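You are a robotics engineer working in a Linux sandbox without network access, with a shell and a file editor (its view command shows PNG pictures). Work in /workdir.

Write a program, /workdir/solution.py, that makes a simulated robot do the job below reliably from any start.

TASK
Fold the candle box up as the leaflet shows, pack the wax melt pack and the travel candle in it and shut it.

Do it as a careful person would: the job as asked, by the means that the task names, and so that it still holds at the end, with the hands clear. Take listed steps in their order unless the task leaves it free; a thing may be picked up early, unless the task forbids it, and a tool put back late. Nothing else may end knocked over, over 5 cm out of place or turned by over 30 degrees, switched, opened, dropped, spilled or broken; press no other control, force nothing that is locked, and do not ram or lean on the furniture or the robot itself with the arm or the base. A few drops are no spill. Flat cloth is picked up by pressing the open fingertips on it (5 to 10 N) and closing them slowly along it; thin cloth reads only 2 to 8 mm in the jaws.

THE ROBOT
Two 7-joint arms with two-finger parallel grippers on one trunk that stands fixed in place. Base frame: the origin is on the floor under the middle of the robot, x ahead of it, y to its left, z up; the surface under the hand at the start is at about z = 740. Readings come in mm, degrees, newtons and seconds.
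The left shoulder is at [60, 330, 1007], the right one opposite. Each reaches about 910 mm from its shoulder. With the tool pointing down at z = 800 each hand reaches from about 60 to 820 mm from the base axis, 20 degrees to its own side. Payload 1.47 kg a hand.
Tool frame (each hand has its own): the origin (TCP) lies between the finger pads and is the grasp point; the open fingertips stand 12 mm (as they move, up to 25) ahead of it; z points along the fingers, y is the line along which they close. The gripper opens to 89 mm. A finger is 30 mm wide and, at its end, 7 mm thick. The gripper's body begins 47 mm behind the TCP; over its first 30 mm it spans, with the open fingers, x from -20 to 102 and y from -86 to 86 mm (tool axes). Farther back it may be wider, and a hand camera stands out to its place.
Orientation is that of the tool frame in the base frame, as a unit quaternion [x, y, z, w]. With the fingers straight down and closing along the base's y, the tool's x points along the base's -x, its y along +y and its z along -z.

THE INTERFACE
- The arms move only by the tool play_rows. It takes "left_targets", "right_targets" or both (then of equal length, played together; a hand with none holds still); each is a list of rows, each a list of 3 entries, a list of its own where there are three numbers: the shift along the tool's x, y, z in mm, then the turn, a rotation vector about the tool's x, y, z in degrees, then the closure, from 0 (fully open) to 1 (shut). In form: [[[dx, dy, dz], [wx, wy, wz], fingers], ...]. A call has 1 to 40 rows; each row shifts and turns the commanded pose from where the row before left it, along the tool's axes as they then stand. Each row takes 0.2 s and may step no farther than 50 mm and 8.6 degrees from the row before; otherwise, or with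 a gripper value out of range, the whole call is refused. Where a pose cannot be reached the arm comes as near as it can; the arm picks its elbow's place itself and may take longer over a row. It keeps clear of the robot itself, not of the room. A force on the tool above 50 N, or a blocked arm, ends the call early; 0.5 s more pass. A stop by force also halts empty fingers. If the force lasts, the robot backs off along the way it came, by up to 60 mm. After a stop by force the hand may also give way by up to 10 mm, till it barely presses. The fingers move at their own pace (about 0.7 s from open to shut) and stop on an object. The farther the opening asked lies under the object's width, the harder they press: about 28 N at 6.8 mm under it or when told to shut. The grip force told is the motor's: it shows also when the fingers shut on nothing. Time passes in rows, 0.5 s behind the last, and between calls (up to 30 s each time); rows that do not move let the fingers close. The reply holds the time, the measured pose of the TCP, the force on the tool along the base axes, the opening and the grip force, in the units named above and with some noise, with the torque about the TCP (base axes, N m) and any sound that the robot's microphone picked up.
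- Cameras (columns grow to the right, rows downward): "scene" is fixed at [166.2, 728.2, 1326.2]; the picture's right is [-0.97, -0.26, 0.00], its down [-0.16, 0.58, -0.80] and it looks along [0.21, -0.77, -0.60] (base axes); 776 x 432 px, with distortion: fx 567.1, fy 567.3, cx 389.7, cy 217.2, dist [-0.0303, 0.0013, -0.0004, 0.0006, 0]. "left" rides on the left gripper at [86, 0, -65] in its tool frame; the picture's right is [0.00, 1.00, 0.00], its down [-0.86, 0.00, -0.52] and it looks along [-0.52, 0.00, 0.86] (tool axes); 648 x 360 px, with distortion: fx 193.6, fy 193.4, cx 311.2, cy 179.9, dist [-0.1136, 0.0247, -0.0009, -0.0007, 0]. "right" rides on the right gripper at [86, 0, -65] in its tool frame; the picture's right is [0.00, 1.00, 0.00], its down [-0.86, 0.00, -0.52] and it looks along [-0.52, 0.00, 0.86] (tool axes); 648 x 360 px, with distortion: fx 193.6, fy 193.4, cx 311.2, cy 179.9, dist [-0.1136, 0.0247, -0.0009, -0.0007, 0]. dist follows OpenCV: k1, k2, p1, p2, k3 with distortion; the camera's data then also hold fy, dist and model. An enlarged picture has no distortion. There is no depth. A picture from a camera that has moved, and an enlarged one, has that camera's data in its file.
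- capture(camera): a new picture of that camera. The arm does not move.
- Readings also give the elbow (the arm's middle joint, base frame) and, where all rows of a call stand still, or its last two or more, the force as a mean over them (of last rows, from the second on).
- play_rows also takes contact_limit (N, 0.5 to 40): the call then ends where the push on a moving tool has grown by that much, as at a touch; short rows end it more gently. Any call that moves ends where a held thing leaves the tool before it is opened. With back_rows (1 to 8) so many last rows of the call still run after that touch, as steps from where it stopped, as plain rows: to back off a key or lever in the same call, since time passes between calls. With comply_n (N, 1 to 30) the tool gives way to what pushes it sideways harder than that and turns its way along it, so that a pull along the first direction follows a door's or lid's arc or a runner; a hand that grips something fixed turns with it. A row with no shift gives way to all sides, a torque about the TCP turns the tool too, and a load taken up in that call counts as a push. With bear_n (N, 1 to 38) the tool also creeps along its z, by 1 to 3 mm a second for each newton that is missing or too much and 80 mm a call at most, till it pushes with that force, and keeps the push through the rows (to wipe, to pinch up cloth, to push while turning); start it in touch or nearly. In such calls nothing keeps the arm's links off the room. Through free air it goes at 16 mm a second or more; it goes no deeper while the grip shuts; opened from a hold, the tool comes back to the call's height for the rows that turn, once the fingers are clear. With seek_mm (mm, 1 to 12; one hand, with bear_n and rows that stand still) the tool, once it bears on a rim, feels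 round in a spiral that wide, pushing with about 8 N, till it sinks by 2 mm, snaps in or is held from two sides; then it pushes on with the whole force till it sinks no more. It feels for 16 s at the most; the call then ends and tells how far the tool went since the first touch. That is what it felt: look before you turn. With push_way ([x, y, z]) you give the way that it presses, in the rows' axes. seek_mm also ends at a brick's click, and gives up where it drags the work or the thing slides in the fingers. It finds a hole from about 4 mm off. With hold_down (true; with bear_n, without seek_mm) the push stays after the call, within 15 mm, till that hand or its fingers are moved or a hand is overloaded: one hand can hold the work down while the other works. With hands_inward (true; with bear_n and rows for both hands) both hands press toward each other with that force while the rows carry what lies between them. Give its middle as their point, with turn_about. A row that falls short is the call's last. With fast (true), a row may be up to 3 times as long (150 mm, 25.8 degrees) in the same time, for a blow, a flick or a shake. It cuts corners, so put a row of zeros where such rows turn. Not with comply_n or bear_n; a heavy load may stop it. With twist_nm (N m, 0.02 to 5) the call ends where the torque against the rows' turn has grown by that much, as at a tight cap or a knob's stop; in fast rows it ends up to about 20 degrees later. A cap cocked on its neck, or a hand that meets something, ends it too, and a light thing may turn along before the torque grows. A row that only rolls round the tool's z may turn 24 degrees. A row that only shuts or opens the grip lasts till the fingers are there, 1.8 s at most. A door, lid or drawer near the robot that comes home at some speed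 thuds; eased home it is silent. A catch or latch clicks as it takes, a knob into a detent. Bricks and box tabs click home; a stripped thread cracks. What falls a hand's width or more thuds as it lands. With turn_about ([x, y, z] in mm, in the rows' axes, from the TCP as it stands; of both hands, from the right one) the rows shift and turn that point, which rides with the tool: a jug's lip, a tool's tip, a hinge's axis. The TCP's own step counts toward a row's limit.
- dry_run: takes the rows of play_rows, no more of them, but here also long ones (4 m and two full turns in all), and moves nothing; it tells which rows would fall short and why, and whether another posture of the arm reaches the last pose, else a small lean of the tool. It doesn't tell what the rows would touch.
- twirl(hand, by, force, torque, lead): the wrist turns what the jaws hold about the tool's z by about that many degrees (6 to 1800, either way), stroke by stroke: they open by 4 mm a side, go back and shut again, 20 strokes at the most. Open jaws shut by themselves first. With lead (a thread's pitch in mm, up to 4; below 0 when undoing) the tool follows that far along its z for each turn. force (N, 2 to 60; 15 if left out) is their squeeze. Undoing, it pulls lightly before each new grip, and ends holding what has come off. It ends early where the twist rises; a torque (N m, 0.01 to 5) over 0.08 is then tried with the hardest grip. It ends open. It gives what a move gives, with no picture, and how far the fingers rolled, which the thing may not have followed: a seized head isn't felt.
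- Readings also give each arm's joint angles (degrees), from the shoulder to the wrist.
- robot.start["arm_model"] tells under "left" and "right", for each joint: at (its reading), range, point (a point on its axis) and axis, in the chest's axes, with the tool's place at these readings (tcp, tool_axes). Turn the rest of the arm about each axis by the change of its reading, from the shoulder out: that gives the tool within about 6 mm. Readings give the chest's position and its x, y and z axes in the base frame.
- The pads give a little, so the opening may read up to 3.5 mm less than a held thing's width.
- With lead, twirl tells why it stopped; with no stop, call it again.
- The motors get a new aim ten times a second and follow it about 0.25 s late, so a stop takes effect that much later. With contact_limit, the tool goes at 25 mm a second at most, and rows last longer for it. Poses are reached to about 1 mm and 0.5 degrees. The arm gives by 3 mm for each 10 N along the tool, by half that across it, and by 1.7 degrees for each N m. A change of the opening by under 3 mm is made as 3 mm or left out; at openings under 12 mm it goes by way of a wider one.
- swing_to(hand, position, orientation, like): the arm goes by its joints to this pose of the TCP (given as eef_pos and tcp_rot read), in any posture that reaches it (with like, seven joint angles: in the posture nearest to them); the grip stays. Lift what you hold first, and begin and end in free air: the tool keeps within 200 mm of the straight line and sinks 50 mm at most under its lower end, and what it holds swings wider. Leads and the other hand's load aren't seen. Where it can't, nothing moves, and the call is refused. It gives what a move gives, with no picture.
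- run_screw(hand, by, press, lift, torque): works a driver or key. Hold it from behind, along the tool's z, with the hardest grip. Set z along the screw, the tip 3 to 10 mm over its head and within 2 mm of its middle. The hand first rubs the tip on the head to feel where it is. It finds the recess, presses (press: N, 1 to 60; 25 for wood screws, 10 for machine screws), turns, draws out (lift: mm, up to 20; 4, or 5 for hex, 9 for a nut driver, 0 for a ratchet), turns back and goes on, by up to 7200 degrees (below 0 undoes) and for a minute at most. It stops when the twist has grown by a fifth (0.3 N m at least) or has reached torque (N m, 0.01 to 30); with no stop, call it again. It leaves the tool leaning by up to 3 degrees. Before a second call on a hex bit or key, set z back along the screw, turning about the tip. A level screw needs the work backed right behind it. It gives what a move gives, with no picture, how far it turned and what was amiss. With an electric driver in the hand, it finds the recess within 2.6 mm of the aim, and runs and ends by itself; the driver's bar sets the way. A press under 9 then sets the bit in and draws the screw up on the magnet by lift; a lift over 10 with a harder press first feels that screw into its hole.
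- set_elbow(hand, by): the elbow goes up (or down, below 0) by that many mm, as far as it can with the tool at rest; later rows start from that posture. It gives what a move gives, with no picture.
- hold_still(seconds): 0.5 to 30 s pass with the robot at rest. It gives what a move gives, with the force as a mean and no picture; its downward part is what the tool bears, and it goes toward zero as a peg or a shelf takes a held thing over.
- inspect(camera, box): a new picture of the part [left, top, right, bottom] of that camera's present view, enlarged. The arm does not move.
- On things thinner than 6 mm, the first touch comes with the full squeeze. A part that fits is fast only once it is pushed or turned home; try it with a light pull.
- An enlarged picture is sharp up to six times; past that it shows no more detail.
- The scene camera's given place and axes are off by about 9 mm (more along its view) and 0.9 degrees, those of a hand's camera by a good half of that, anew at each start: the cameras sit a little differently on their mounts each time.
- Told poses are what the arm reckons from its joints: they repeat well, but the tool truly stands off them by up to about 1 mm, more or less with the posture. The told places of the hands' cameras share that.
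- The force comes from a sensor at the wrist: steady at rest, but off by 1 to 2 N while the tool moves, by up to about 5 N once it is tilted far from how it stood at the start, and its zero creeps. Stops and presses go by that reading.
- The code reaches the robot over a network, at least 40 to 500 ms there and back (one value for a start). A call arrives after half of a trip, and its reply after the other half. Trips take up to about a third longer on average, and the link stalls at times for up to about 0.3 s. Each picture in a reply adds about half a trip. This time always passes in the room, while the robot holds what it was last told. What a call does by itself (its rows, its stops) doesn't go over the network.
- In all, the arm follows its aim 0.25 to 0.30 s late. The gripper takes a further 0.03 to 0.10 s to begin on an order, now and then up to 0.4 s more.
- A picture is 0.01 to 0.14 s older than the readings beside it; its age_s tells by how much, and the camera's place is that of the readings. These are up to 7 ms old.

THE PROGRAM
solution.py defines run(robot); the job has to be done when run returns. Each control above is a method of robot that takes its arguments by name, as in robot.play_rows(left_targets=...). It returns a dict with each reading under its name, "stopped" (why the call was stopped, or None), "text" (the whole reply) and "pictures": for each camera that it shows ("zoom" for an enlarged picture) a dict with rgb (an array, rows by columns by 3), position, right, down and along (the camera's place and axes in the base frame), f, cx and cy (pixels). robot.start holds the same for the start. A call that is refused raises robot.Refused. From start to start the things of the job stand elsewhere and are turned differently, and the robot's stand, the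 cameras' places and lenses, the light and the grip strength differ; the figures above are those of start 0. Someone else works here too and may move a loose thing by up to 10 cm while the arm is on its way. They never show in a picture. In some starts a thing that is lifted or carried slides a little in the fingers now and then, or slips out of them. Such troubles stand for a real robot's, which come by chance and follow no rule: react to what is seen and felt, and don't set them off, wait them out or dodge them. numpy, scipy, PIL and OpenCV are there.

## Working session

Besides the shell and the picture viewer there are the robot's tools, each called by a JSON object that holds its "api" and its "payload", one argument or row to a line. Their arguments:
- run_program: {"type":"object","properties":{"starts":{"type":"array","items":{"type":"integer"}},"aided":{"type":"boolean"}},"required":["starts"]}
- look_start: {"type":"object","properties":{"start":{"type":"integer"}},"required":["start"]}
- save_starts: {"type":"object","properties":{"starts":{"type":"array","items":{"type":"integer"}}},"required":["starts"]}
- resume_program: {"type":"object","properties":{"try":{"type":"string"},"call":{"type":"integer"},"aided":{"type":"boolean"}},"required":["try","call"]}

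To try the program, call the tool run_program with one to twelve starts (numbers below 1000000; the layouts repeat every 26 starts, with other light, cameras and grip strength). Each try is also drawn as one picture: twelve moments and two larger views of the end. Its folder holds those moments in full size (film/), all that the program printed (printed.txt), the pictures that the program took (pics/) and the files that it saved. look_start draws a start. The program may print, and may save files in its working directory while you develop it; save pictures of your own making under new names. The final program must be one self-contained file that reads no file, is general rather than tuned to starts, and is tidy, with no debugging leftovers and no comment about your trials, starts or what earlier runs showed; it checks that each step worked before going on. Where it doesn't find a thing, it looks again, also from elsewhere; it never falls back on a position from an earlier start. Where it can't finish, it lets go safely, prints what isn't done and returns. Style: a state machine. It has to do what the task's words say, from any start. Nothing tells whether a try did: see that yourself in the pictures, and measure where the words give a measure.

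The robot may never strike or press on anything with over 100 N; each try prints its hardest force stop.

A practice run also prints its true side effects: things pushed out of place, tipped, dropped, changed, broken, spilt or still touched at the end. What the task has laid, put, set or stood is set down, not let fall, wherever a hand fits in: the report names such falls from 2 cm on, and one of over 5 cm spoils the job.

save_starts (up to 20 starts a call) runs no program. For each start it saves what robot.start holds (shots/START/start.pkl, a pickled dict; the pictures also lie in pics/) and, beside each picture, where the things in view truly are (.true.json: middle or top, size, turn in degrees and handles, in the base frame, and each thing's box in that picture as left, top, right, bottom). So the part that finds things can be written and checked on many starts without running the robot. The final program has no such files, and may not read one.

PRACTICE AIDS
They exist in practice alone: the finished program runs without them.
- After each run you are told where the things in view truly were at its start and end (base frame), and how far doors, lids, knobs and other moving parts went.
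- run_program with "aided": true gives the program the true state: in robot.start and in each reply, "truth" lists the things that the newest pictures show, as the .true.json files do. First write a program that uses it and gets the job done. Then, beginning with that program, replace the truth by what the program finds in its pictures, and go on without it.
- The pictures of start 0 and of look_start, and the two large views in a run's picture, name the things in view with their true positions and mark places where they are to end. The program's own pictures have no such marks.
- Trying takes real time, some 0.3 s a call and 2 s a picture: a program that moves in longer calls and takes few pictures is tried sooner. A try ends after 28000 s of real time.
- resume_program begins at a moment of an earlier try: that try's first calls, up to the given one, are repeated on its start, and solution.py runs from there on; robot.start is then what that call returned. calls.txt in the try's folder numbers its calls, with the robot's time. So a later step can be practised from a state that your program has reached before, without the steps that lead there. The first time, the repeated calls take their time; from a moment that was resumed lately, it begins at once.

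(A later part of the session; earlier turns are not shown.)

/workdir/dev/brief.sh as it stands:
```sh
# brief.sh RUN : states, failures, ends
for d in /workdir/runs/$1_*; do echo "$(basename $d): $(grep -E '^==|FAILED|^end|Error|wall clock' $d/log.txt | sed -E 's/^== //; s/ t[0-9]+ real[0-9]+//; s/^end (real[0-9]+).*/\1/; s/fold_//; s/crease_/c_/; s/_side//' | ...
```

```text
truly, parts that move: candle box lid flap turns from 90 (shut) to 0 (open) degrees: 0 at the start, -0.1 to 99.4 on the way, 55.3 at the end; candle box left lid wing turns from 90 (shut) to 0 (open) degrees: 0 at the start, -0.5 to 95.3 on the way, 48.6 at the end; candle box lid turns from 90 (shut) to 0 (open) degrees: -0 at the start, -0.6 to 9.8 on the way, 0.4 at the end; candle box right lid wing turns from 90 (shut) to 0 (open) degrees: 0 at the start, 0 to 95.7 on the way, 48.7 at the end; candle box back wall turns from 90 (shut) to 0 (open) degrees: -0 at the start, -0.9 to 90.7 on the way, 45.7 at the end; candle box left back ear turns from 90 (shut) to 0 (open) degrees: 0 at the start, 0 to 142 on the way, 84.5 at the end; candle box right back ear turns from 90 (shut) to 0 (open) degrees: 0 at the start, 0 to 142.3 on the way, 84.6 at the end; candle box right front ear turns from 90 (shut) to 0 (open) degrees: -0 at the start, -0 to 142.4 on the way, 89.5 at the end
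pack_candle: the box was not to be made out.
pack_candle: the box was not to be made out.
Not done: pack candle and the steps after it.

start 32: the program ran to its end; ended at 552 s after 265 calls; force stops 0; side effects: travel candle was let fall 3 cm into its place; picture: runs/063_start32/film.png
truly, at the start (base frame, mm): candle box middle [455.0, -68.0, 741.0], turned 144.0 degrees; wax melt pack middle [618.0, -197.0, 752.0], turned 29.0 degrees; candle box inside top [454.0, -69.0, 743.0], turned 144.0 degrees; travel candle middle [613.0, 71.0, 754.0], turned -90.0 degrees; candle box left lid wing middle [422.0, -248.0, 741.0], turned to 0.0 degrees (shut 90.0, open 0.0); towel middle [469.0, -411.0, 759.0], its own corners [[376.0, -414.0, 741.0], [459.0, -455.0, 741.0], [593.0, -432.0, 741.0], [540.0, -406.0, 772.0]], 20% lying open; candle box left back ear middle [478.0, -187.0, 741.0], turned to 0.0 degrees (shut 90.0, open 0.0); candle box lid middle [360.0, -199.0, 741.0], turned to -0.0 degrees (shut 90.0, open 0.0); candle box lid flap middle [317.0, -259.0, 741.0], turned to 0.0 degrees (shut 90.0, open 0.0); candle box back wall middle [406.0, -136.0, 741.0], turned to -0.0 degrees (shut 90.0, open 0.0); candle box left side middle [527.0, -120.0, 741.0], turned to -0.0 degrees (shut 90.0, open 0.0); yellow t-shirt middle [440.0, 286.0, 768.0], its own corners (two of the hem, then the upper outer ends) [[377.0, 304.0, 742.0], [406.0, 217.0, 742.0], [436.0, 190.0, 741.0], [396.0, 368.0, 741.0]], the middle of its top edge [540.0, 265.0, 742.0], 20% lying open; candle box right lid wing middle [295.0, -155.0, 741.0], turned to 0.0 degrees (shut 90.0, open 0.0); candle box right front ear middle [434.0, 53.0, 741.0], turned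 to -0.0 degrees (shut 90.0, open 0.0); candle box right back ear middle [335.0, -83.0, 741.0], turned to 0.0 degrees (shut 90.0, open 0.0); candle box inner wall middle [531.0, 37.0, 741.0], turned to 0.0 degrees (shut 90.0, open 0.0)
truly, at the end (base frame, mm): candle box middle [437.0, -39.0, 741.0], turned 180.0 degrees; wax melt pack middle [463.0, -45.0, 755.0], turned 0.0 degrees; candle box inside top [437.0, -40.0, 743.0], turned 180.0 degrees; travel candle middle [479.0, 58.0, 754.0], turned -81.0 degrees; candle box wall top middle [438.0, 22.0, 781.0], turned to 81.1 degrees (shut 90.0, open 0.0); candle box front wall middle [438.0, 26.0, 761.0], turned to 89.3 degrees (shut 90.0, open 0.0); candle box inner wall middle [438.0, 19.0, 762.0], turned to 97.8 degrees (shut 90.0, open 0.0); candle box left side middle [507.0, -39.0, 761.0], turned to 88.5 degrees (shut 90.0, open 0.0); yellow t-shirt middle [440.0, 286.0, 768.0], its own corners (two of the hem, then the upper outer ends) [[377.0, 304.0, 742.0], [406.0, 217.0, 742.0], [436.0, 190.0, 741.0], [396.0, 368.0, 741.0]], the middle of its top edge [540.0, 265.0, 742.0], 20% lying open; candle box right side middle [368.0, -38.0, 761.0], turned to 88.5 degrees (shut 90.0, open 0.0); candle box left back ear middle [485.0, -102.0, 761.0], turned to 84.5 degrees (shut 90.0, open 0.0); candle box right back ear middle [390.0, -101.0, 761.0], turned to 84.5 degrees (shut 90.0, open 0.0); candle box back wall middle [437.0, -117.0, 755.0], turned to 45.1 degrees (shut 90.0, open 0.0); candle box left lid wing middle [511.0, -166.0, 821.0], turned to 48.0 degrees (shut 90.0, open 0.0); candle box lid middle [437.0, -172.0, 811.0], turned to 0.4 degrees (shut 90.0, open 0.0); candle box right lid wing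 middle [363.0, -166.0, 821.0], turned to 48.4 degrees (shut 90.0, open 0.0)
truly, parts that move: candle box left lid wing turns from 90 (shut) to 0 (open) degrees: 0 at the start, -0.4 to 95.2 on the way, 48 at the end; candle box left back ear turns from 90 (shut) to 0 (open) degrees: 0 at the start, 0 to 142.1 on the way, 84.5 at the end; candle box lid turns from 90 (shut) to 0 (open) degrees: -0 at the start, -1.4 to 10.3 on the way, 0.4 at the end; candle box lid flap turns from 90 (shut) to 0 (open) degrees: 0 at the start, 0 to 99.1 on the way, 54.6 at the end; candle box back wall turns from 90 (shut) to 0 (open) degrees: -0 at the start, -1 to 90.6 on the way, 45.1 at the end; candle box left side turns from 90 (shut) to 0 (open) degrees: -0 at the start, -0 to 127.7 on the way, 88.5 at the end; candle box right lid wing turns from 90 (shut) to 0 (open) degrees: 0 at the start, 0 to 95.9 on the way, 48.4 at the end; candle box right front ear turns from 90 (shut) to 0 (open) degrees: -0 at the start, -0.1 to 142.6 on the way, 89.5 at the end
pack_candle: a pose was out of reach.
The left hand could not draw back fully: a pose was out of reach.
pack_candle: a pose was out of reach.
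Not done: pack candle and the steps after it.

start 36: the program ran to its end; ended at 636 s after 307 calls; force stops 0; side effects: none; picture: runs/063_start36/film.png
truly, at the start (base frame, mm): candle box middle [365.0, 159.0, 741.0], turned -149.0 degrees; wax melt pack middle [567.0, -112.0, 752.0], turned 60.0 degrees; candle box inside top [366.0, 157.0, 743.0], turned -149.0 degrees; travel candle middle [575.0, 211.0, 754.0], turned -109.0 degrees; candle box left front ear middle [397.0, 277.0, 741.0], turned to -0.0 degrees (shut 90.0, open 0.0); yellow t-shirt middle [390.0, 436.0, 768.0], its own corners (two of the hem, then the upper outer ends) [[327.0, 454.0, 742.0], [356.0, 367.0, 742.0], [386.0, 340.0, 741.0], [346.0, 518.0, 741.0]], the middle of its top edge [490.0, 415.0, 742.0], 20% lying open; candle box left side middle [441.0, 205.0, 741.0], turned to -0.0 degrees (shut 90.0, open 0.0); candle box front wall middle [322.0, 231.0, 741.0], turned to -0.0 degrees (shut 90.0, open 0.0); candle box wall top middle [310.0, 250.0, 741.0], turned to 0.0 degrees (shut 90.0, open 0.0); candle box inner wall middle [298.0, 270.0, 741.0], turned to 0.0 degrees (shut 90.0, open 0.0); candle box right lid wing middle [382.0, -23.0, 741.0], turned to 0.0 degrees (shut 90.0, open 0.0); candle box lid middle [448.0, 20.0, 741.0], turned to -0.0 degrees (shut 90.0, open 0.0); candle box lid flap middle [486.0, -44.0, 741.0], turned to 0.0 degrees (shut 90.0, open 0.0); candle box right back ear middle [332.0, 42.0, 741.0], turned to 0.0 degrees (shut 90.0, open 0.0); candle box left back ear middle [483.0, 133.0, 741.0], turned to 0.0 degrees (shut 90.0, open 0.0); candle box back wall middle [408.0, 87.0, 741.0], turned to -0.0 degrees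 (shut 90.0, open 0.0)
truly, at the end (base frame, mm): candle box middle [390.0, 18.0, 741.0], turned -180.0 degrees; wax melt pack middle [414.0, 11.0, 755.0], turned 0.0 degrees; candle box inside top [390.0, 16.0, 743.0], turned -180.0 degrees; travel candle middle [576.0, 210.0, 754.0], turned -110.0 degrees; box leaflet middle [741.0, 33.0, 873.0], turned -90.0 degrees; candle box wall top middle [389.0, 79.0, 781.0], turned to 75.5 degrees (shut 90.0, open 0.0); candle box lid flap middle [390.0, -153.0, 868.0], turned to 55.0 degrees (shut 90.0, open 0.0); candle box left side middle [459.0, 18.0, 761.0], turned to 88.4 degrees (shut 90.0, open 0.0); candle box front wall middle [389.0, 82.0, 761.0], turned to 89.5 degrees (shut 90.0, open 0.0); folded yellow t-shirt middle [670.0, 428.0, 771.0], turned -89.0 degrees; folded yellow t-shirt middle [680.0, 432.0, 750.0], turned -91.0 degrees; yellow t-shirt middle [390.0, 436.0, 768.0], its own corners (two of the hem, then the upper outer ends) [[327.0, 454.0, 742.0], [356.0, 367.0, 742.0], [386.0, 340.0, 741.0], [346.0, 518.0, 741.0]], the middle of its top edge [490.0, 415.0, 742.0], 20% lying open; candle box left back ear middle [437.0, -45.0, 761.0], turned to 84.3 degrees (shut 90.0, open 0.0); candle box lid middle [390.0, -115.0, 812.0], turned to 0.4 degrees (shut 90.0, open 0.0); candle box right lid wing middle [316.0, -109.0, 821.0], turned to 47.4 degrees (shut 90.0, open 0.0); candle box left lid wing middle [464.0, -109.0, 821.0], turned to 48.8 degrees (shut 90.0, open 0.0)
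truly, parts that move: candle box left front ear turns from 90 (shut) to 0 (open) degrees: -0 at the start, -0.2 to 141.5 on the way, 89.5 at the end; candle box left side turns from 90 (shut) to 0 (open) degrees: -0 at the start, -0 to 128.7 on the way, 88.4 at the end; candle box front wall turns from 90 (shut) to 0 (open) degrees: -0 at the start, -2.2 to 91.6 on the way, 89.5 at the end; candle box wall top turns from 90 (shut) to 0 (open) degrees: 0 at the start, -0.1 to 82.4 on the way, 75.5 at the end; candle box inner wall turns from 90 (shut) to 0 (open) degrees: 0 at the start, 0 to 121.3 on the way, 103.1 at the end; candle box right lid wing turns from 90 (shut) to 0 (open) degrees: 0 at the start, 0 to 95.3 on the way, 47.4 at the end; candle box lid turns from 90 (shut) to 0 (open) degrees: -0 at the start, -0.2 to 10.9 on the way, 0.4 at the end; candle box lid flap turns from 90 (shut) to 0 (open) degrees: 0 at the start, 0 to 99.2 on the way, 55 at the end
pack_candle: the box was not to be made out.
pack_candle: the box was not to be made out.
Not done: pack candle and the steps after it.

start 37: the program ran to its end; ended at 484 s after 252 calls; force stops 0; side effects: none; picture: runs/063_start37/film.png
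truly, at the start (base frame, mm): candle box middle [427.0, 68.0, 741.0], turned -176.0 degrees; wax melt pack middle [583.0, -178.0, 752.0], turned -92.0 degrees; candle box inside top [427.0, 66.0, 743.0], turned -176.0 degrees; travel candle middle [569.0, 170.0, 754.0], turned -93.0 degrees; candle box left front ear middle [509.0, 158.0, 741.0], turned to -0.0 degrees (shut 90.0, open 0.0); candle box lid flap middle [442.0, -168.0, 741.0], turned to 0.0 degrees (shut 90.0, open 0.0); candle box inner wall middle [418.0, 197.0, 741.0], turned to 0.0 degrees (shut 90.0, open 0.0); candle box wall top middle [420.0, 174.0, 741.0], turned to 0.0 degrees (shut 90.0, open 0.0); towel middle [419.0, -311.0, 759.0], its own corners [[326.0, -314.0, 741.0], [409.0, -355.0, 741.0], [543.0, -332.0, 741.0], [490.0, -306.0, 772.0]], 20% lying open; candle box front wall middle [421.0, 151.0, 741.0], turned to -0.0 degrees (shut 90.0, open 0.0); candle box left lid wing middle [516.0, -92.0, 741.0], turned to 0.0 degrees (shut 90.0, open 0.0); candle box lid middle [437.0, -94.0, 741.0], turned to -0.0 degrees (shut 90.0, open 0.0); candle box left side middle [515.0, 73.0, 741.0], turned to -0.0 degrees (shut 90.0, open 0.0); candle box right front ear middle [333.0, 147.0, 741.0], turned to -0.0 degrees (shut 90.0, open 0.0); candle box right lid wing middle [359.0, -102.0, 741.0], turned to 0.0 degrees (shut 90.0, open 0.0); yellow t-shirt middle [390.0, 386.0, 768.0], its own corners (two of the hem, then the upper outer ends) [[327.0, 404.0, 742.0], [356.0, 317.0, 742.0], [386.0, 290.0, 741.0], [346.0, 468.0, 741.0]], the middle of its top edge [490.0, 365.0, 742.0], 20% lying open
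truly, at the end (base frame, mm): candle box middle [429.0, 42.0, 741.0], turned 179.0 degrees; wax melt pack middle [455.0, 35.0, 755.0], turned 179.0 degrees; candle box inside top [429.0, 40.0, 743.0], turned 179.0 degrees; travel candle middle [569.0, 170.0, 754.0], turned -93.0 degrees; candle box lid flap middle [428.0, -130.0, 868.0], turned to 54.2 degrees (shut 90.0, open 0.0); candle box left lid wing middle [503.0, -86.0, 820.0], turned to 46.4 degrees (shut 90.0, open 0.0); candle box lid middle [428.0, -91.0, 811.0], turned to 0.5 degrees (shut 90.0, open 0.0); candle box right lid wing middle [354.0, -85.0, 821.0], turned to 48.2 degrees (shut 90.0, open 0.0); towel middle [419.0, -311.0, 759.0], its own corners [[326.0, -314.0, 741.0], [409.0, -355.0, 741.0], [543.0, -332.0, 741.0], [490.0, -306.0, 772.0]], 20% lying open; candle box left back ear middle [476.0, -22.0, 761.0], turned to 84.4 degrees (shut 90.0, open 0.0); candle box back wall middle [429.0, -36.0, 755.0], turned to 45.1 degrees (shut 90.0, open 0.0); box leaflet middle [745.0, -3.0, 873.0], turned -90.0 degrees; candle box left side middle [499.0, 41.0, 761.0], turned to 88.5 degrees (shut 90.0, open 0.0); pink tray middle [680.0, -373.0, 754.0], turned -90.0 degrees; candle box wall top middle [430.0, 103.0, 781.0], turned to 77.4 degrees (shut 90.0, open 0.0); candle box right side middle [360.0, 42.0, 761.0], turned to 88.9 degrees (shut 90.0, open 0.0)
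truly, parts that move: candle box left front ear turns from 90 (shut) to 0 (open) degrees: -0 at the start, -0.2 to 141.6 on the way, 89.5 at the end; candle box lid flap turns from 90 (shut) to 0 (open) degrees: 0 at the start, -0.1 to 98.9 on the way, 54.2 at the end; candle box inner wall turns from 90 (shut) to 0 (open) degrees: 0 at the start, 0 to 121.4 on the way, 101.3 at the end; candle box wall top turns from 90 (shut) to 0 (open) degrees: 0 at the start, -0.1 to 82.8 on the way, 77.4 at the end; candle box front wall turns from 90 (shut) to 0 (open) degrees: -0 at the start, -0.4 to 91.5 on the way, 89.4 at the end; candle box left lid wing turns from 90 (shut) to 0 (open) degrees: 0 at the start, -0.5 to 94.8 on the way, 46.4 at the end; candle box lid turns from 90 (shut) to 0 (open) degrees: -0 at the start, -1 to 9.8 on the way, 0.5 at the end; candle box left side turns from 90 (shut) to 0 (open) degrees: -0 at the start, -0.1 to 128.9 on the way, 88.5 at the end
pack_candle: a pose was out of reach.
The left hand could not draw back fully: a pose was out of reach.
pack_candle: a pose was out of reach.
The left hand could not draw back fully: a pose was out of reach.
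Not done: pack candle and the steps after it.

start 38: the program ran to its end; ended at 582 s after 328 calls; force stops 0; side effects: none; picture: runs/063_start38/film.png
truly, at the start (base frame, mm): candle box middle [350.0, 173.0, 741.0], turned -172.0 degrees; wax melt pack middle [539.0, -82.0, 752.0], turned 172.0 degrees; candle box inside top [351.0, 171.0, 743.0], turned -172.0 degrees; travel candle middle [520.0, 174.0, 754.0], turned -124.0 degrees; candle box left lid wing middle [452.0, 21.0, 741.0], turned to 0.0 degrees (shut 90.0, open 0.0); candle box lid flap middle [384.0, -61.0, 741.0], turned to 0.0 degrees (shut 90.0, open 0.0); box leaflet middle [697.0, 63.0, 873.0], turned -89.0 degrees; candle box lid middle [374.0, 13.0, 741.0], turned to 0.0 degrees (shut 90.0, open 0.0); yellow t-shirt middle [340.0, 436.0, 768.0], its own corners (two of the hem, then the upper outer ends) [[277.0, 454.0, 742.0], [306.0, 367.0, 742.0], [336.0, 340.0, 741.0], [296.0, 518.0, 741.0]], the middle of its top edge [440.0, 415.0, 742.0], 20% lying open; candle box left front ear middle [426.0, 270.0, 741.0], turned to -0.0 degrees (shut 90.0, open 0.0); folded yellow t-shirt middle [620.0, 428.0, 771.0], turned -89.0 degrees; candle box left back ear middle [450.0, 104.0, 741.0], turned to 0.0 degrees (shut 90.0, open 0.0); towel middle [369.0, -261.0, 759.0], its own corners [[276.0, -264.0, 741.0], [359.0, -305.0, 741.0], [493.0, -282.0, 741.0], [440.0, -256.0, 772.0]], 20% lying open; candle box inner wall middle [332.0, 301.0, 741.0], turned to 0.0 degrees (shut 90.0, open 0.0); candle box wall top middle [335.0, 279.0, 741.0], turned to 0.0 degrees (shut 90.0, open 0.0); folded yellow t-shirt middle [630.0, 432.0, 750.0], turned -91.0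 degrees
truly, at the end (base frame, mm): candle box middle [367.0, 56.0, 741.0], turned -180.0 degrees; wax melt pack middle [392.0, 51.0, 755.0], turned -179.0 degrees; candle box inside top [367.0, 54.0, 743.0], turned -180.0 degrees; travel candle middle [521.0, 173.0, 754.0], turned -124.0 degrees; candle box wall top middle [367.0, 117.0, 781.0], turned to 75.4 degrees (shut 90.0, open 0.0); candle box left side middle [437.0, 56.0, 761.0], turned to 88.3 degrees (shut 90.0, open 0.0); box leaflet middle [697.0, 63.0, 873.0], turned -89.0 degrees; candle box front wall middle [367.0, 120.0, 761.0], turned to 89.5 degrees (shut 90.0, open 0.0); candle box inner wall middle [367.0, 113.0, 763.0], turned to 103.3 degrees (shut 90.0, open 0.0); candle box left back ear middle [414.0, -7.0, 761.0], turned to 84.2 degrees (shut 90.0, open 0.0); candle box lid flap middle [367.0, -116.0, 868.0], turned to 54.3 degrees (shut 90.0, open 0.0); candle box left lid wing middle [441.0, -72.0, 820.0], turned to 48.2 degrees (shut 90.0, open 0.0); candle box right side middle [298.0, 56.0, 761.0], turned to 88.7 degrees (shut 90.0, open 0.0); candle box back wall middle [367.0, -22.0, 755.0], turned to 45.0 degrees (shut 90.0, open 0.0); folded yellow t-shirt middle [620.0, 428.0, 771.0], turned -89.0 degrees; candle box right back ear middle [320.0, -7.0, 761.0], turned to 84.6 degrees (shut 90.0, open 0.0)
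truly, parts that move: candle box left lid wing turns from 90 (shut) to 0 (open) degrees: 0 at the start, -0.8 to 95.8 on the way, 48.2 at the end; candle box lid flap turns from 90 (shut) to 0 (open) degrees: 0 at the start, 0 to 99 on the way, 54.3 at the end; candle box lid turns from 90 (shut) to 0 (open) degrees: 0 at the start, -0.9 to 11.5 on the way, 0.4 at the end; candle box left front ear turns from 90 (shut) to 0 (open) degrees: -0 at the start, -0.2 to 141.6 on the way, 89.5 at the end; candle box left back ear turns from 90 (shut) to 0 (open) degrees: 0 at the start, -0.7 to 141.2 on the way, 84.2 at the end; candle box inner wall turns from 90 (shut) to 0 (open) degrees: 0 at the start, 0 to 121.4 on the way, 103.3 at the end; candle box wall top turns from 90 (shut) to 0 (open) degrees: 0 at the start, 0 to 81.8 on the way, 75.4 at the end; candle box right lid wing turns from 90 (shut) to 0 (open) degrees: 0 at the start, 0 to 95.5 on the way, 47.8 at the end
pack_candle: the box was not to be made out.
pack_candle: the box was not to be made out.
Not done: pack candle and the steps after it.

start 40: the program ran to its end; ended at 764 s after 338 calls; force stops 0; side effects: none; picture: runs/063_start40/film.png
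truly, at the start (base frame, mm): candle box middle [449.0, 88.0, 741.0], turned -168.0 degrees; wax melt pack middle [625.0, -105.0, 752.0], turned -19.0 degrees; candle box inside top [450.0, 87.0, 743.0], turned -168.0 degrees; travel candle middle [626.0, 176.0, 754.0], turned -103.0 degrees; candle box right lid wing middle [408.0, -90.0, 741.0], turned to 0.0 degrees (shut 90.0, open 0.0); candle box lid flap middle [500.0, -142.0, 741.0], turned to 0.0 degrees (shut 90.0, open 0.0); candle box lid middle [484.0, -70.0, 741.0], turned to -0.0 degrees (shut 90.0, open 0.0); towel middle [469.0, -261.0, 759.0], its own corners [[376.0, -264.0, 741.0], [459.0, -305.0, 741.0], [593.0, -282.0, 741.0], [540.0, -256.0, 772.0]], 20% lying open; candle box right back ear middle [381.0, -12.0, 741.0], turned to 0.0 degrees (shut 90.0, open 0.0); candle box back wall middle [467.0, 6.0, 741.0], turned to -0.0 degrees (shut 90.0, open 0.0); candle box left lid wing middle [562.0, -56.0, 741.0], turned to 0.0 degrees (shut 90.0, open 0.0); candle box inner wall middle [421.0, 214.0, 741.0], turned to 0.0 degrees (shut 90.0, open 0.0); candle box wall top middle [426.0, 192.0, 741.0], turned to 0.0 degrees (shut 90.0, open 0.0); candle box front wall middle [431.0, 170.0, 741.0], turned to -0.0 degrees (shut 90.0, open 0.0); candle box right front ear middle [345.0, 152.0, 741.0], turned to -0.0 degrees (shut 90.0, open 0.0); candle box left front ear middle [517.0, 190.0, 741.0], turned to -0.0 degrees (shut 90.0, open 0.0)
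truly, at the end (base frame, mm): candle box middle [444.0, 75.0, 741.0], turned -179.0 degrees; candle box inside top [444.0, 73.0, 743.0], turned -179.0 degrees; candle box wall top middle [443.0, 136.0, 781.0], turned to 77.8 degrees (shut 90.0, open 0.0); candle box lid flap middle [443.0, 127.0, 763.0], turned to 85.2 degrees (shut 90.0, open 0.0); candle box inner wall middle [443.0, 132.0, 763.0], turned to 100.9 degrees (shut 90.0, open 0.0); candle box front wall middle [443.0, 139.0, 761.0], turned to 89.4 degrees (shut 90.0, open 0.0); candle box lid middle [444.0, 68.0, 779.0], turned to 94.2 degrees (shut 90.0, open 0.0); candle box right lid wing middle [379.0, 69.0, 765.0], turned to 87.0 degrees (shut 90.0, open 0.0); candle box right side middle [375.0, 74.0, 761.0], turned to 89.2 degrees (shut 90.0, open 0.0); candle box left lid wing middle [509.0, 71.0, 765.0], turned to 86.9 degrees (shut 90.0, open 0.0); candle box left side middle [513.0, 76.0, 761.0], turned to 89.2 degrees (shut 90.0, open 0.0); candle box back wall middle [445.0, 10.0, 761.0], turned to 86.8 degrees (shut 90.0, open 0.0); candle box left back ear middle [492.0, 14.0, 761.0], turned to 89.3 degrees (shut 90.0, open 0.0); towel middle [469.0, -260.0, 759.0], its own corners [[376.0, -264.0, 741.0], [459.0, -305.0, 741.0], [593.0, -282.0, 741.0], [546.0, -238.0, 765.0]], 20% lying open; box leaflet middle [800.0, 34.0, 873.0], turned -89.0 degrees; yellow t-shirt middle [440.0, 436.0, 768.0], its own corners (two of the hem, then the upper outer ends) [[377.0, 454.0, 742.0], [406.0, 367.0, 742.0], [436.0, 340.0, 741.0], [396.0, 518.0, 741.0]], the middle of its top edge [540.0, 415.0, 742.0], 20% lying open
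truly, parts that move: candle box right lid wing turns from 90 (shut) to 0 (open) degrees: 0 at the start, 0 to 100.1 on the way, 87 at the end; candle box lid flap turns from 90 (shut) to 0 (open) degrees: 0 at the start, -0.1 to 108.7 on the way, 85.2 at the end; candle box lid turns from 90 (shut) to 0 (open) degrees: -0 at the start, -0.8 to 94.2 on the way, 94.2 at the end; candle box right back ear turns from 90 (shut) to 0 (open) degrees: 0 at the start, 0 to 142.4 on the way, 89.2 at the end; candle box back wall turns from 90 (shut) to 0 (open) degrees: -0 at the start, -0.9 to 90.7 on the way, 86.8 at the end; candle box left lid wing turns from 90 (shut) to 0 (open) degrees: 0 at the start, -0.2 to 94.9 on the way, 86.9 at the end; candle box inner wall turns from 90 (shut) to 0 (open) degrees: 0 at the start, 0 to 121.6 on the way, 100.9 at the end; candle box wall top turns from 90 (shut) to 0 (open) degrees: 0 at the start, -0.1 to 83 on the way, 77.8 at the end
pack_wax: the wax melt pack has moved.
The box is folded, packed and shut.

start 44: the program ran to its end; ended at 516 s after 227 calls; force stops 0; side effects: tea towel was pushed out of place; picture: runs/063_start44/film.png
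truly, at the start (base frame, mm): candle box middle [400.0, 145.0, 741.0], turned 157.0 degrees; wax melt pack middle [543.0, -49.0, 752.0], turned 14.0 degrees; candle box inside top [399.0, 143.0, 743.0], turned 157.0 degrees; travel candle middle [568.0, 206.0, 754.0], turned -63.0 degrees; folded yellow t-shirt middle [670.0, 428.0, 771.0], turned -89.0 degrees; folded yellow t-shirt middle [680.0, 432.0, 750.0], turned -91.0 degrees; candle box inner wall middle [450.0, 263.0, 741.0], turned to 0.0 degrees (shut 90.0, open 0.0); candle box wall top middle [441.0, 243.0, 741.0], turned to -0.0 degrees (shut 90.0, open 0.0); candle box left front ear middle [514.0, 188.0, 741.0], turned to -0.0 degrees (shut 90.0, open 0.0); yellow t-shirt middle [390.0, 436.0, 768.0], its own corners (two of the hem, then the upper outer ends) [[327.0, 454.0, 742.0], [356.0, 367.0, 742.0], [386.0, 340.0, 741.0], [346.0, 518.0, 741.0]], the middle of its top edge [490.0, 415.0, 742.0], 20% lying open; candle box front wall middle [432.0, 222.0, 741.0], turned to -0.0 degrees (shut 90.0, open 0.0); candle box left lid wing middle [407.0, -38.0, 741.0], turned to 0.0 degrees (shut 90.0, open 0.0); towel middle [419.0, -261.0, 759.0], its own corners [[326.0, -264.0, 741.0], [409.0, -305.0, 741.0], [543.0, -282.0, 741.0], [490.0, -256.0, 772.0]], 20% lying open; candle box right front ear middle [352.0, 257.0, 741.0], turned to -0.0 degrees (shut 90.0, open 0.0); candle box left back ear middle [448.0, 34.0, 741.0], turned to 0.0 degrees (shut 90.0, open 0.0); candle box lid flap middle [307.0, -73.0, 741.0], turned to 0.0 degrees (shut 90.0, open 0.0)
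truly, at the end (base frame, mm): candle box middle [403.0, 62.0, 753.0], turned 179.0 degrees; wax melt pack middle [598.0, -115.0, 752.0], turned 15.0 degrees; candle box inside top [403.0, 60.0, 754.0], turned 179.0 degrees; travel candle middle [568.0, 206.0, 754.0], turned -63.0 degrees; candle box wall top middle [404.0, 115.0, 804.0], turned to 74.8 degrees (shut 90.0, open 0.0); candle box front wall middle [404.0, 122.0, 784.0], turned to 89.5 degrees (shut 90.0, open 0.0); candle box inner wall middle [404.0, 114.0, 785.0], turned to 103.8 degrees (shut 90.0, open 0.0); candle box right side middle [333.0, 60.0, 772.0], turned to 88.4 degrees (shut 90.0, open 0.0); candle box right lid wing middle [321.0, -90.0, 784.0], turned to 1.4 degrees (shut 90.0, open 0.0); candle box left side middle [472.0, 57.0, 772.0], turned to 88.4 degrees (shut 90.0, open 0.0); candle box lid flap middle [398.0, -157.0, 814.0], turned to 0.0 degrees (shut 90.0, open 0.0); candle box lid middle [400.0, -90.0, 783.0], turned to -1.2 degrees (shut 90.0, open 0.0); candle box right back ear middle [354.0, -3.0, 761.0], turned to 82.9 degrees (shut 90.0, open 0.0); candle box left back ear middle [449.0, -5.0, 761.0], turned to 82.8 degrees (shut 90.0, open 0.0); candle box back wall middle [401.0, -19.0, 750.0], turned to 36.4 degrees (shut 90.0, open 0.0); towel middle [411.0, -135.0, 761.0], its own corners [[350.0, -101.0, 741.0], [414.0, -218.0, 741.0], [496.0, -43.0, 741.0], [459.0, -201.0, 741.0]], 24% lying open
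truly, parts that move: candle box inner wall turns from 90 (shut) to 0 (open) degrees: 0 at the start, 0 to 121.8 on the way, 103.8 at the end; candle box wall top turns from 90 (shut) to 0 (open) degrees: -0 at the start, -0.1 to 82.8 on the way, 74.8 at the end; candle box left front ear turns from 90 (shut) to 0 (open) degrees: -0 at the start, -0 to 141.3 on the way, 89.5 at the end; candle box front wall turns from 90 (shut) to 0 (open) degrees: -0 at the start, -1.9 to 91.7 on the way, 89.5 at the end; candle box left lid wing turns from 90 (shut) to 0 (open) degrees: 0 at the start, -0.8 to 95.3 on the way, 50.2 at the end; candle box right front ear turns from 90 (shut) to 0 (open) degrees: -0 at the start, -0 to 142.6 on the way, 89.5 at the end; candle box left back ear turns from 90 (shut) to 0 (open) degrees: 0 at the start, -1.6 to 142 on the way, 82.8 at the end; candle box lid flap turns from 90 (shut) to 0 (open) degrees: 0 at the start, 0 to 4.6 on the way, 0 at the end
crease_lid: stopped in row 13 (right hand): the arm was blocked (forearm on something outside); the commanded pose is now the measured one.
crease_lid: the right hand's fingers are 0.0 mm apart, not 2.6.
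Not done: crease lid and the steps after it.

start 45: the program ran to its end; ended at 480 s after 241 calls; force stops 0; side effects: none; picture: runs/063_start45/film.png
truly, at the start (base frame, mm): candle box middle [326.0, 112.0, 741.0], turned -146.0 degrees; wax melt pack middle [523.0, -121.0, 752.0], turned -86.0 degrees; candle box inside top [327.0, 111.0, 743.0], turned -146.0 degrees; travel candle middle [533.0, 144.0, 754.0], turned -88.0 degrees; candle box lid flap middle [457.0, -84.0, 741.0], turned to 0.0 degrees (shut 90.0, open 0.0); candle box lid middle [416.0, -23.0, 741.0], turned to -0.0 degrees (shut 90.0, open 0.0); candle box right lid wing middle [352.0, -68.0, 741.0], turned to 0.0 degrees (shut 90.0, open 0.0); candle box left lid wing middle [483.0, 19.0, 741.0], turned to 0.0 degrees (shut 90.0, open 0.0); candle box back wall middle [372.0, 43.0, 741.0], turned to -0.0 degrees (shut 90.0, open 0.0); box leaflet middle [693.0, 10.0, 873.0], turned -89.0 degrees; candle box right back ear middle [298.0, -6.0, 741.0], turned to 0.0 degrees (shut 90.0, open 0.0); yellow t-shirt middle [340.0, 386.0, 768.0], its own corners (two of the hem, then the upper outer ends) [[277.0, 404.0, 742.0], [306.0, 317.0, 742.0], [336.0, 290.0, 741.0], [296.0, 468.0, 741.0]], the middle of its top edge [440.0, 365.0, 742.0], 20% lying open; candle box left back ear middle [445.0, 92.0, 741.0], turned to 0.0 degrees (shut 90.0, open 0.0); towel middle [369.0, -311.0, 759.0], its own corners [[275.0, -314.0, 741.0], [359.0, -355.0, 741.0], [493.0, -332.0, 741.0], [440.0, -306.0, 772.0]], 20% lying open; candle box left front ear middle [352.0, 232.0, 741.0], turned to -0.0 degrees (shut 90.0, open 0.0); candle box inner wall middle [254.0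, 220.0, 741.0], turned to 0.0 degrees (shut 90.0, open 0.0)
truly, at the end (base frame, mm): candle box middle [368.0, 8.0, 741.0], turned -180.0 degrees; wax melt pack middle [394.0, -2.0, 755.0], turned 0.0 degrees; candle box inside top [368.0, 6.0, 743.0], turned -180.0 degrees; travel candle middle [533.0, 144.0, 754.0], turned -88.0 degrees; candle box lid flap middle [369.0, -161.0, 871.0], turned to 54.4 degrees (shut 90.0, open 0.0); candle box lid middle [369.0, -124.0, 813.0], turned to 0.6 degrees (shut 90.0, open 0.0); candle box left lid wing middle [443.0, -118.0, 822.0], turned to 46.4 degrees (shut 90.0, open 0.0); candle box right lid wing middle [295.0, -118.0, 822.0], turned to 48.2 degrees (shut 90.0, open 0.0); candle box back wall middle [368.0, -70.0, 756.0], turned to 46.3 degrees (shut 90.0, open 0.0); candle box left back ear middle [416.0, -55.0, 761.0], turned to 84.7 degrees (shut 90.0, open 0.0); candle box right back ear middle [321.0, -55.0, 761.0], turned to 85.1 degrees (shut 90.0, open 0.0); candle box wall top middle [368.0, 69.0, 781.0], turned to 81.1 degrees (shut 90.0, open 0.0); towel middle [369.0, -311.0, 759.0], its own corners [[275.0, -314.0, 741.0], [359.0, -355.0, 741.0], [493.0, -332.0, 741.0], [439.0, -311.0, 771.0]], 19% lying open; yellow t-shirt middle [340.0, 386.0, 768.0], its own corners (two of the hem, then the upper outer ends) [[277.0, 404.0, 742.0], [306.0, 317.0, 742.0], [336.0, 290.0, 741.0], [296.0, 468.0, 741.0]], the middle of its top edge [440.0, 365.0, 742.0], 20% lying open; candle box front wall middle [368.0, 72.0, 761.0], turned to 89.3 degrees (shut 90.0, open 0.0); candle box inner wall middle [368.0, 65.0, 762.0], turned to 97.8 degrees (shut 90.0, open 0.0)
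truly, parts that move: candle box lid flap turns from 90 (shut) to 0 (open) degrees: 0 at the start, -0.1 to 99 on the way, 54.4 at the end; candle box lid turns from 90 (shut) to 0 (open) degrees: -0 at the start, -1.6 to 10.2 on the way, 0.6 at the end; candle box right lid wing turns from 90 (shut) to 0 (open) degrees: 0 at the start, 0 to 96.1 on the way, 48.2 at the end; candle box left lid wing turns from 90 (shut) to 0 (open) degrees: 0 at the start, 0 to 94.9 on the way, 46.4 at the end; candle box back wall turns from 90 (shut) to 0 (open) degrees: -0 at the start, -1 to 90.7 on the way, 46.3 at the end; candle box right back ear turns from 90 (shut) to 0 (open) degrees: 0 at the start, -0.2 to 142.3 on the way, 85.1 at the end; candle box left back ear turns from 90 (shut) to 0 (open) degrees: 0 at the start, 0 to 142.1 on the way, 84.7 at the end; candle box left front ear turns from 90 (shut) to 0 (open) degrees: -0 at the start, -0 to 142 on the way, 89.5 at the end
pack_wax: the wax melt pack is not in the box.
pack_wax: stopped in row 6 (right hand): the arm was blocked (forearm on something outside); the commanded pose is now the measured one.
Not done: pack wax and the steps after it.

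start 48: the program ran to its end; ended at 527 s after 261 calls; force stops 0; side effects: none; picture: runs/063_start48/film.png
truly, at the start (base frame, mm): candle box middle [498.0, 96.0, 741.0], turned 147.0 degrees; wax melt pack middle [613.0, -71.0, 752.0], turned 13.0 degrees; candle box inside top [497.0, 94.0, 743.0], turned 147.0 degrees; travel candle middle [621.0, 241.0, 754.0], turned -96.0 degrees; candle box right front ear middle [471.0, 215.0, 741.0], turned to -0.0 degrees (shut 90.0, open 0.0); yellow t-shirt middle [440.0, 436.0, 768.0], its own corners (two of the hem, then the upper outer ends) [[377.0, 454.0, 742.0], [406.0, 367.0, 742.0], [436.0, 340.0, 741.0], [396.0, 518.0, 741.0]], the middle of its top edge [540.0, 415.0, 742.0], 20% lying open; candle box inner wall middle [569.0, 204.0, 741.0], turned to 0.0 degrees (shut 90.0, open 0.0); candle box wall top middle [556.0, 185.0, 741.0], turned to -0.0 degrees (shut 90.0, open 0.0); candle box front wall middle [544.0, 166.0, 741.0], turned to -0.0 degrees (shut 90.0, open 0.0); candle box right side middle [424.0, 144.0, 741.0], turned to 0.0 degrees (shut 90.0, open 0.0); candle box left front ear middle [618.0, 118.0, 741.0], turned to -0.0 degrees (shut 90.0, open 0.0); candle box lid flap middle [368.0, -102.0, 741.0], turned to 0.0 degrees (shut 90.0, open 0.0); candle box lid middle [409.0, -40.0, 741.0], turned to 0.0 degrees (shut 90.0, open 0.0); candle box right back ear middle [379.0, 75.0, 741.0], turned to 0.0 degrees (shut 90.0, open 0.0); candle box left lid wing middle [473.0, -85.0, 741.0], turned to 0.0 degrees (shut 90.0, open 0.0); candle box right lid wing middle [342.0, 1.0, 741.0], turned to 0.0 degrees (shut 90.0, open 0.0)
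truly, at the end (base frame, mm): candle box middle [438.0, 56.0, 741.0], turned -180.0 degrees; wax melt pack middle [464.0, 47.0, 755.0], turned 0.0 degrees; candle box inside top [438.0, 54.0, 743.0], turned -180.0 degrees; travel candle middle [621.0, 241.0, 754.0], turned -96.0 degrees; box leaflet middle [779.0, 55.0, 873.0], turned -87.0 degrees; candle box left side middle [508.0, 56.0, 761.0], turned to 88.5 degrees (shut 90.0, open 0.0); candle box wall top middle [438.0, 117.0, 781.0], turned to 79.9 degrees (shut 90.0, open 0.0); candle box left lid wing middle [512.0, -69.0, 822.0], turned to 48.4 degrees (shut 90.0, open 0.0); candle box left back ear middle [486.0, -7.0, 761.0], turned to 84.6 degrees (shut 90.0, open 0.0); candle box inner wall middle [438.0, 113.0, 762.0], turned to 98.9 degrees (shut 90.0, open 0.0); candle box front wall middle [438.0, 121.0, 761.0], turned to 89.3 degrees (shut 90.0, open 0.0); yellow t-shirt middle [440.0, 436.0, 768.0], its own corners (two of the hem, then the upper outer ends) [[377.0, 454.0, 742.0], [406.0, 367.0, 742.0], [436.0, 340.0, 741.0], [396.0, 518.0, 741.0]], the middle of its top edge [540.0, 415.0, 742.0], 20% lying open; candle box back wall middle [438.0, -22.0, 756.0], turned to 46.3 degrees (shut 90.0, open 0.0); candle box lid middle [438.0, -75.0, 813.0], turned to 0.5 degrees (shut 90.0, open 0.0); candle box right back ear middle [391.0, -6.0, 761.0], turned to 85.2 degrees (shut 90.0, open 0.0); candle box lid flap middle [438.0, -113.0, 871.0], turned to 54.4 degrees (shut 90.0, open 0.0)
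truly, parts that move: candle box right front ear turns from 90 (shut) to 0 (open) degrees: -0 at the start, -0.3 to 142.7 on the way, 89.5 at the end; candle box inner wall turns from 90 (shut) to 0 (open) degrees: 0 at the start, 0 to 121.4 on the way, 98.9 at the end; candle box wall top turns from 90 (shut) to 0 (open) degrees: -0 at the start, -0 to 84.7 on the way, 79.9 at the end; candle box front wall turns from 90 (shut) to 0 (open) degrees: -0 at the start, -2.5 to 91.7 on the way, 89.3 at the end; candle box right side turns from 90 (shut) to 0 (open) degrees: 0 at the start, 0 to 129.6 on the way, 89.2 at the end; candle box left front ear turns from 90 (shut) to 0 (open) degrees: -0 at the start, -0.1 to 141.9 on the way, 89.5 at the end; candle box lid flap turns from 90 (shut) to 0 (open) degrees: 0 at the start, -0.4 to 99 on the way, 54.4 at the end; candle box lid turns from 90 (shut) to 0 (open) degrees: 0 at the start, -1.4 to 10.5 on the way, 0.5 at the end
pack_candle: a pose was out of reach.
The left hand could not draw back fully: a pose was out of reach.
pack_candle: a pose was out of reach.
The right hand could not draw back fully: a pose was out of reach.
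Not done: pack candle and the steps after it.

start 50: the program ran to its end; ended at 640 s after 338 calls; force stops 0; side effects: none; picture: runs/063_start50/film.png
truly, at the start (base frame, mm): candle box middle [554.0, 69.0, 741.0], turned 148.0 degrees; wax melt pack middle [642.0, -103.0, 752.0], turned -30.0 degrees; candle box inside top [553.0, 68.0, 743.0], turned 148.0 degrees; travel candle middle [676.0, 212.0, 754.0], turned -79.0 degrees; towel middle [519.0, -261.0, 759.0], its own corners [[426.0, -264.0, 741.0], [509.0, -305.0, 741.0], [643.0, -282.0, 741.0], [590.0, -256.0, 772.0]], 20% lying open; candle box left lid wing middle [534.0, -112.0, 741.0], turned to 0.0 degrees (shut 90.0, open 0.0); candle box lid flap middle [429.0, -131.0, 741.0], turned to 0.0 degrees (shut 90.0, open 0.0); candle box left back ear middle [585.0, -48.0, 741.0], turned to 0.0 degrees (shut 90.0, open 0.0); candle box lid middle [468.0, -68.0, 741.0], turned to -0.0 degrees (shut 90.0, open 0.0); candle box right front ear middle [524.0, 188.0, 741.0], turned to -0.0 degrees (shut 90.0, open 0.0); candle box right side middle [479.0, 116.0, 741.0], turned to 0.0 degrees (shut 90.0, open 0.0); candle box back wall middle [510.0, -2.0, 741.0], turned to -0.0 degrees (shut 90.0, open 0.0); pink tray middle [780.0, -323.0, 754.0], turned -90.0 degrees; candle box left side middle [629.0, 23.0, 741.0], turned to -0.0 degrees (shut 90.0, open 0.0); candle box front wall middle [599.0, 141.0, 741.0], turned to -0.0 degrees (shut 90.0, open 0.0); candle box right lid wing middle [400.0, -29.0, 741.0], turned to 0.0 degrees (shut 90.0, open 0.0)
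truly, at the end (base frame, mm): candle box middle [485.0, 67.0, 741.0], turned -180.0 degrees; candle box inside top [485.0, 65.0, 743.0], turned -180.0 degrees; candle box wall top middle [485.0, 128.0, 781.0], turned to 76.1 degrees (shut 90.0, open 0.0); candle box inner wall middle [485.0, 124.0, 763.0], turned to 102.6 degrees (shut 90.0, open 0.0); candle box lid flap middle [485.0, 119.0, 763.0], turned to 84.9 degrees (shut 90.0, open 0.0); candle box front wall middle [485.0, 131.0, 761.0], turned to 89.4 degrees (shut 90.0, open 0.0); candle box lid middle [486.0, 59.0, 779.0], turned to 94.5 degrees (shut 90.0, open 0.0); candle box right lid wing middle [420.0, 61.0, 765.0], turned to 87.0 degrees (shut 90.0, open 0.0); candle box right side middle [416.0, 66.0, 761.0], turned to 89.2 degrees (shut 90.0, open 0.0); candle box left lid wing middle [551.0, 62.0, 765.0], turned to 87.0 degrees (shut 90.0, open 0.0); candle box left side middle [555.0, 67.0, 761.0], turned to 89.2 degrees (shut 90.0, open 0.0); candle box back wall middle [486.0, 1.0, 761.0], turned to 86.8 degrees (shut 90.0, open 0.0); candle box left back ear middle [533.0, 6.0, 761.0], turned to 89.4 degrees (shut 90.0, open 0.0); towel middle [519.0, -260.0, 759.0], its own corners [[426.0, -264.0, 741.0], [509.0, -305.0, 741.0], [643.0, -282.0, 741.0], [595.0, -238.0, 766.0]], 20% lying open; box leaflet middle [845.0, 47.0, 873.0], turned -90.0 degrees; yellow t-shirt middle [490.0, 436.0, 768.0], its own corners (two of the hem, then the upper outer ends) [[427.0, 454.0, 742.0], [456.0, 367.0, 742.0], [486.0, 340.0, 741.0], [446.0, 518.0, 741.0]], the middle of its top edge [590.0, 415.0, 742.0], 20% lying open
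truly, parts that move: candle box left lid wing turns from 90 (shut) to 0 (open) degrees: 0 at the start, 0 to 94.5 on the way, 87 at the end; candle box lid flap turns from 90 (shut) to 0 (open) degrees: 0 at the start, -0.1 to 108 on the way, 84.9 at the end; candle box left back ear turns from 90 (shut) to 0 (open) degrees: 0 at the start, 0 to 143.1 on the way, 89.4 at the end; candle box lid turns from 90 (shut) to 0 (open) degrees: -0 at the start, -2.4 to 94.5 on the way, 94.5 at the end; candle box right front ear turns from 90 (shut) to 0 (open) degrees: -0 at the start, -0 to 143.4 on the way, 89.5 at the end; candle box right side turns from 90 (shut) to 0 (open) degrees: 0 at the start, 0 to 124.7 on the way, 89.2 at the end; candle box back wall turns from 90 (shut) to 0 (open) degrees: -0 at the start, -0.9 to 90.7 on the way, 86.8 at the end; candle box left side turns from 90 (shut) to 0 (open) degrees: -0 at the start, -0 to 129.9 on the way, 89.2 at the end
The box is folded, packed and shut.
```

```bash
cd /workdir
sh dev/brief.sh 063 | sed -E 's/wall clock [0-9:]+ survey.*c_lid/c_lid/' | cut -c1-330; sed -n '/== pack_candle/,$p' runs/063_start35/log.txt | cut -c1-170 | head -24
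```

```text
063_start27: c_lid #175  make_room #211  pack_wax #219  pack_candle #241  FAILED the box was not to be made out pack_candle #270  FAILED the box was not to be made out real1523 
063_start32: c_lid #179  pack_wax #213  pack_candle #235  FAILED a pose was out of reach pack_candle #244  FAILED a pose was out of reach real1294 
063_start35: c_lid #173  make_room #209  pack_wax #217  pack_candle #239  FAILED the box was not to be made out pack_candle #268  FAILED the box was not to be made out real1297 
063_start36: c_lid #183  make_room #219  pack_wax #227  pack_candle #251  FAILED the box was not to be made out pack_candle #280  FAILED the box was not to be made out real1418 
063_start37: c_lid #175  make_room #209  pack_wax #217  pack_candle #239  FAILED a pose was out of reach pack_candle #248  FAILED a pose was out of reach real1118 
063_start38: c_lid #208 [338.4 341.6 740 ] make_room #242 [338.4 341.6 740 ] pack_wax #250 [338.4 341.6 740 ] pack_candle #272 [338.4 341.6 740 ] FAILED the box was not to be made out pack_candle #301 [338.4 341.6 740 ] FAILED the box was not to be made out real2331 
063_start39: c_lid #203  pack_wax #237  pack_candle #259  FAILED the box was not to be made out pack_candle #286  FAILED the box was not to be made out real1323 
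063_start40: c_lid #178  pack_wax #214  FAILED the wax melt pack has moved pack_wax #231  pack_candle #253  tuck_wings #277  check_lid #305  tuck_flap #311  check_lid #324  press_lid #328  check_lid #334  real1696 
063_start44: c_lid #198  FAILED the right hand's fingers are 0.0 mm apart, not 2.6 real1539 
063_start45: c_lid #175  pack_wax #209  FAILED the wax melt pack is not in the box pack_wax #236  FAILED stopped in row 6 (right hand): the arm was blocked (forearm on something outside); the commanded pose is now the measured one real1163 
063_start48: c_lid #179  pack_wax #215  pack_candle #237  FAILED a pose was out of reach pack_candle #248  FAILED a pose was out of reach real1204 
063_start50: c_lid #178  make_room #216  pack_wax #224  pack_candle #246  make_room #271  tuck_wings #279  check_lid #307  tuck_flap #311  check_lid #324  press_lid #328  check_lid #334  real1477 
== pack_candle #239 t491 real1188 
#240 t494 L1558 K 
#241 t496 L1559 F 
#242 t498 L1559 Fswing 
#243 t500 L1559 F 
 loc32 0.80 [-1.9 -0.1 -0.1] 
 seek travel candle [2 0.2 65 ]
#247 t503 L1570 F box[2 0 0 0 0] 
 seek travel candle [1.1 -0.9 65 ]
#249 t504 L1570 F box[2 0 0 0 0] 
 seek travel candle [1.5 0 65 ]
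#251 t505 L1570 F box[2 0 0 0 0] 
#252 t507 L1571 F box[2 0 0 0 0] 
#253 t509 L1573 F w53.7 box[2 0 0 0 0] 
#254 t511 L1574 F w53.7 candle[579 110 802] box[2 0 0 0 0] 
#257 t513 L1577 K w53.7 box[2 0 0 0 0] 
#260 t515 L1577 K w53.7 box[2 0 0 0 0] 
#263 t517 L1577 K w53.7 box[2 0 0 0 0] 
 loc38 0.88
FAILED the box was not to be made out
#264 t520 L1031 F w53.7 candle[579 109 754] box[2 0 0 0 0] stopped in row 14 (left hand): the force on the tool changed by as much as was asked; the commanded pose now li
#265 t522 L1034 F box[2 0 0 0 0] 
#266 t524 L1035 F box[2 0 0 0 0] 
#267 t525 L1036 F box[2 0 0 0 0] 
```

```bash
cd /workdir; for s in 32 37 48; do echo "--- $s"; grep -B5 -A2 -m1 FAILED runs/063_start$s/log.txt | cut -c1-330; done
```

```text
--- 32
#236 t511 L1558 K 
#237 t513 L1559 F 
 loc31 0.86 [-1.7 0 -0.1] 
 seek travel candle [19 -474 -90]
#241 t516 L1570 F left hand out of reach, approached as far as the arm can: row 6 (row 6: the arm is stretched; short by 33.0 mm and 0.0 degrees)
FAILED a pose was out of reach
#242 t518 L1034 F 
#243 t519 L1035 F left hand out of reach, approached as far as the arm can: row 1 (row 1: the arm is stretched; short by 6.0 mm and 0.0 degrees)
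--- 37
#240 t469 L1558 K 
#241 t471 L1559 F 
 loc32 0.86 [-0.9 -0.8 0.3] 
 seek travel candle [11.5 -471.1 -87 ]
#245 t475 L1570 F left hand out of reach, approached as far as the arm can: row 11 (row 11: the arm is stretched; short by 35.0 mm and 0.0 degrees)
FAILED a pose was out of reach
#246 t477 L1034 F 
#247 t478 L1035 F left hand out of reach, approached as far as the arm can: row 1 (row 1: the arm is stretched; short by 6.0 mm and 0.0 degrees)
--- 48
#240 t495 L1558 K box[2 -2 0 0 0] 
#241 t497 L1559 F box[2 -2 0 0 0] 
 loc31 0.92 [-0.8 1.1 0.1] 
 seek travel candle [10 -498.6 -84 ]
#245 t501 L1570 F left hand out of reach, approached as far as the arm can: row 11 (row 11: the arm is stretched; short by 23.0 mm and 0.0 degrees)
FAILED a pose was out of reach
#246 t502 L1034 F 
#247 t504 L1035 F left hand out of reach, approached as far as the arm can: row 2 (row 2: the arm is stretched; short by 12.0 mm and 0.0 degrees)
```

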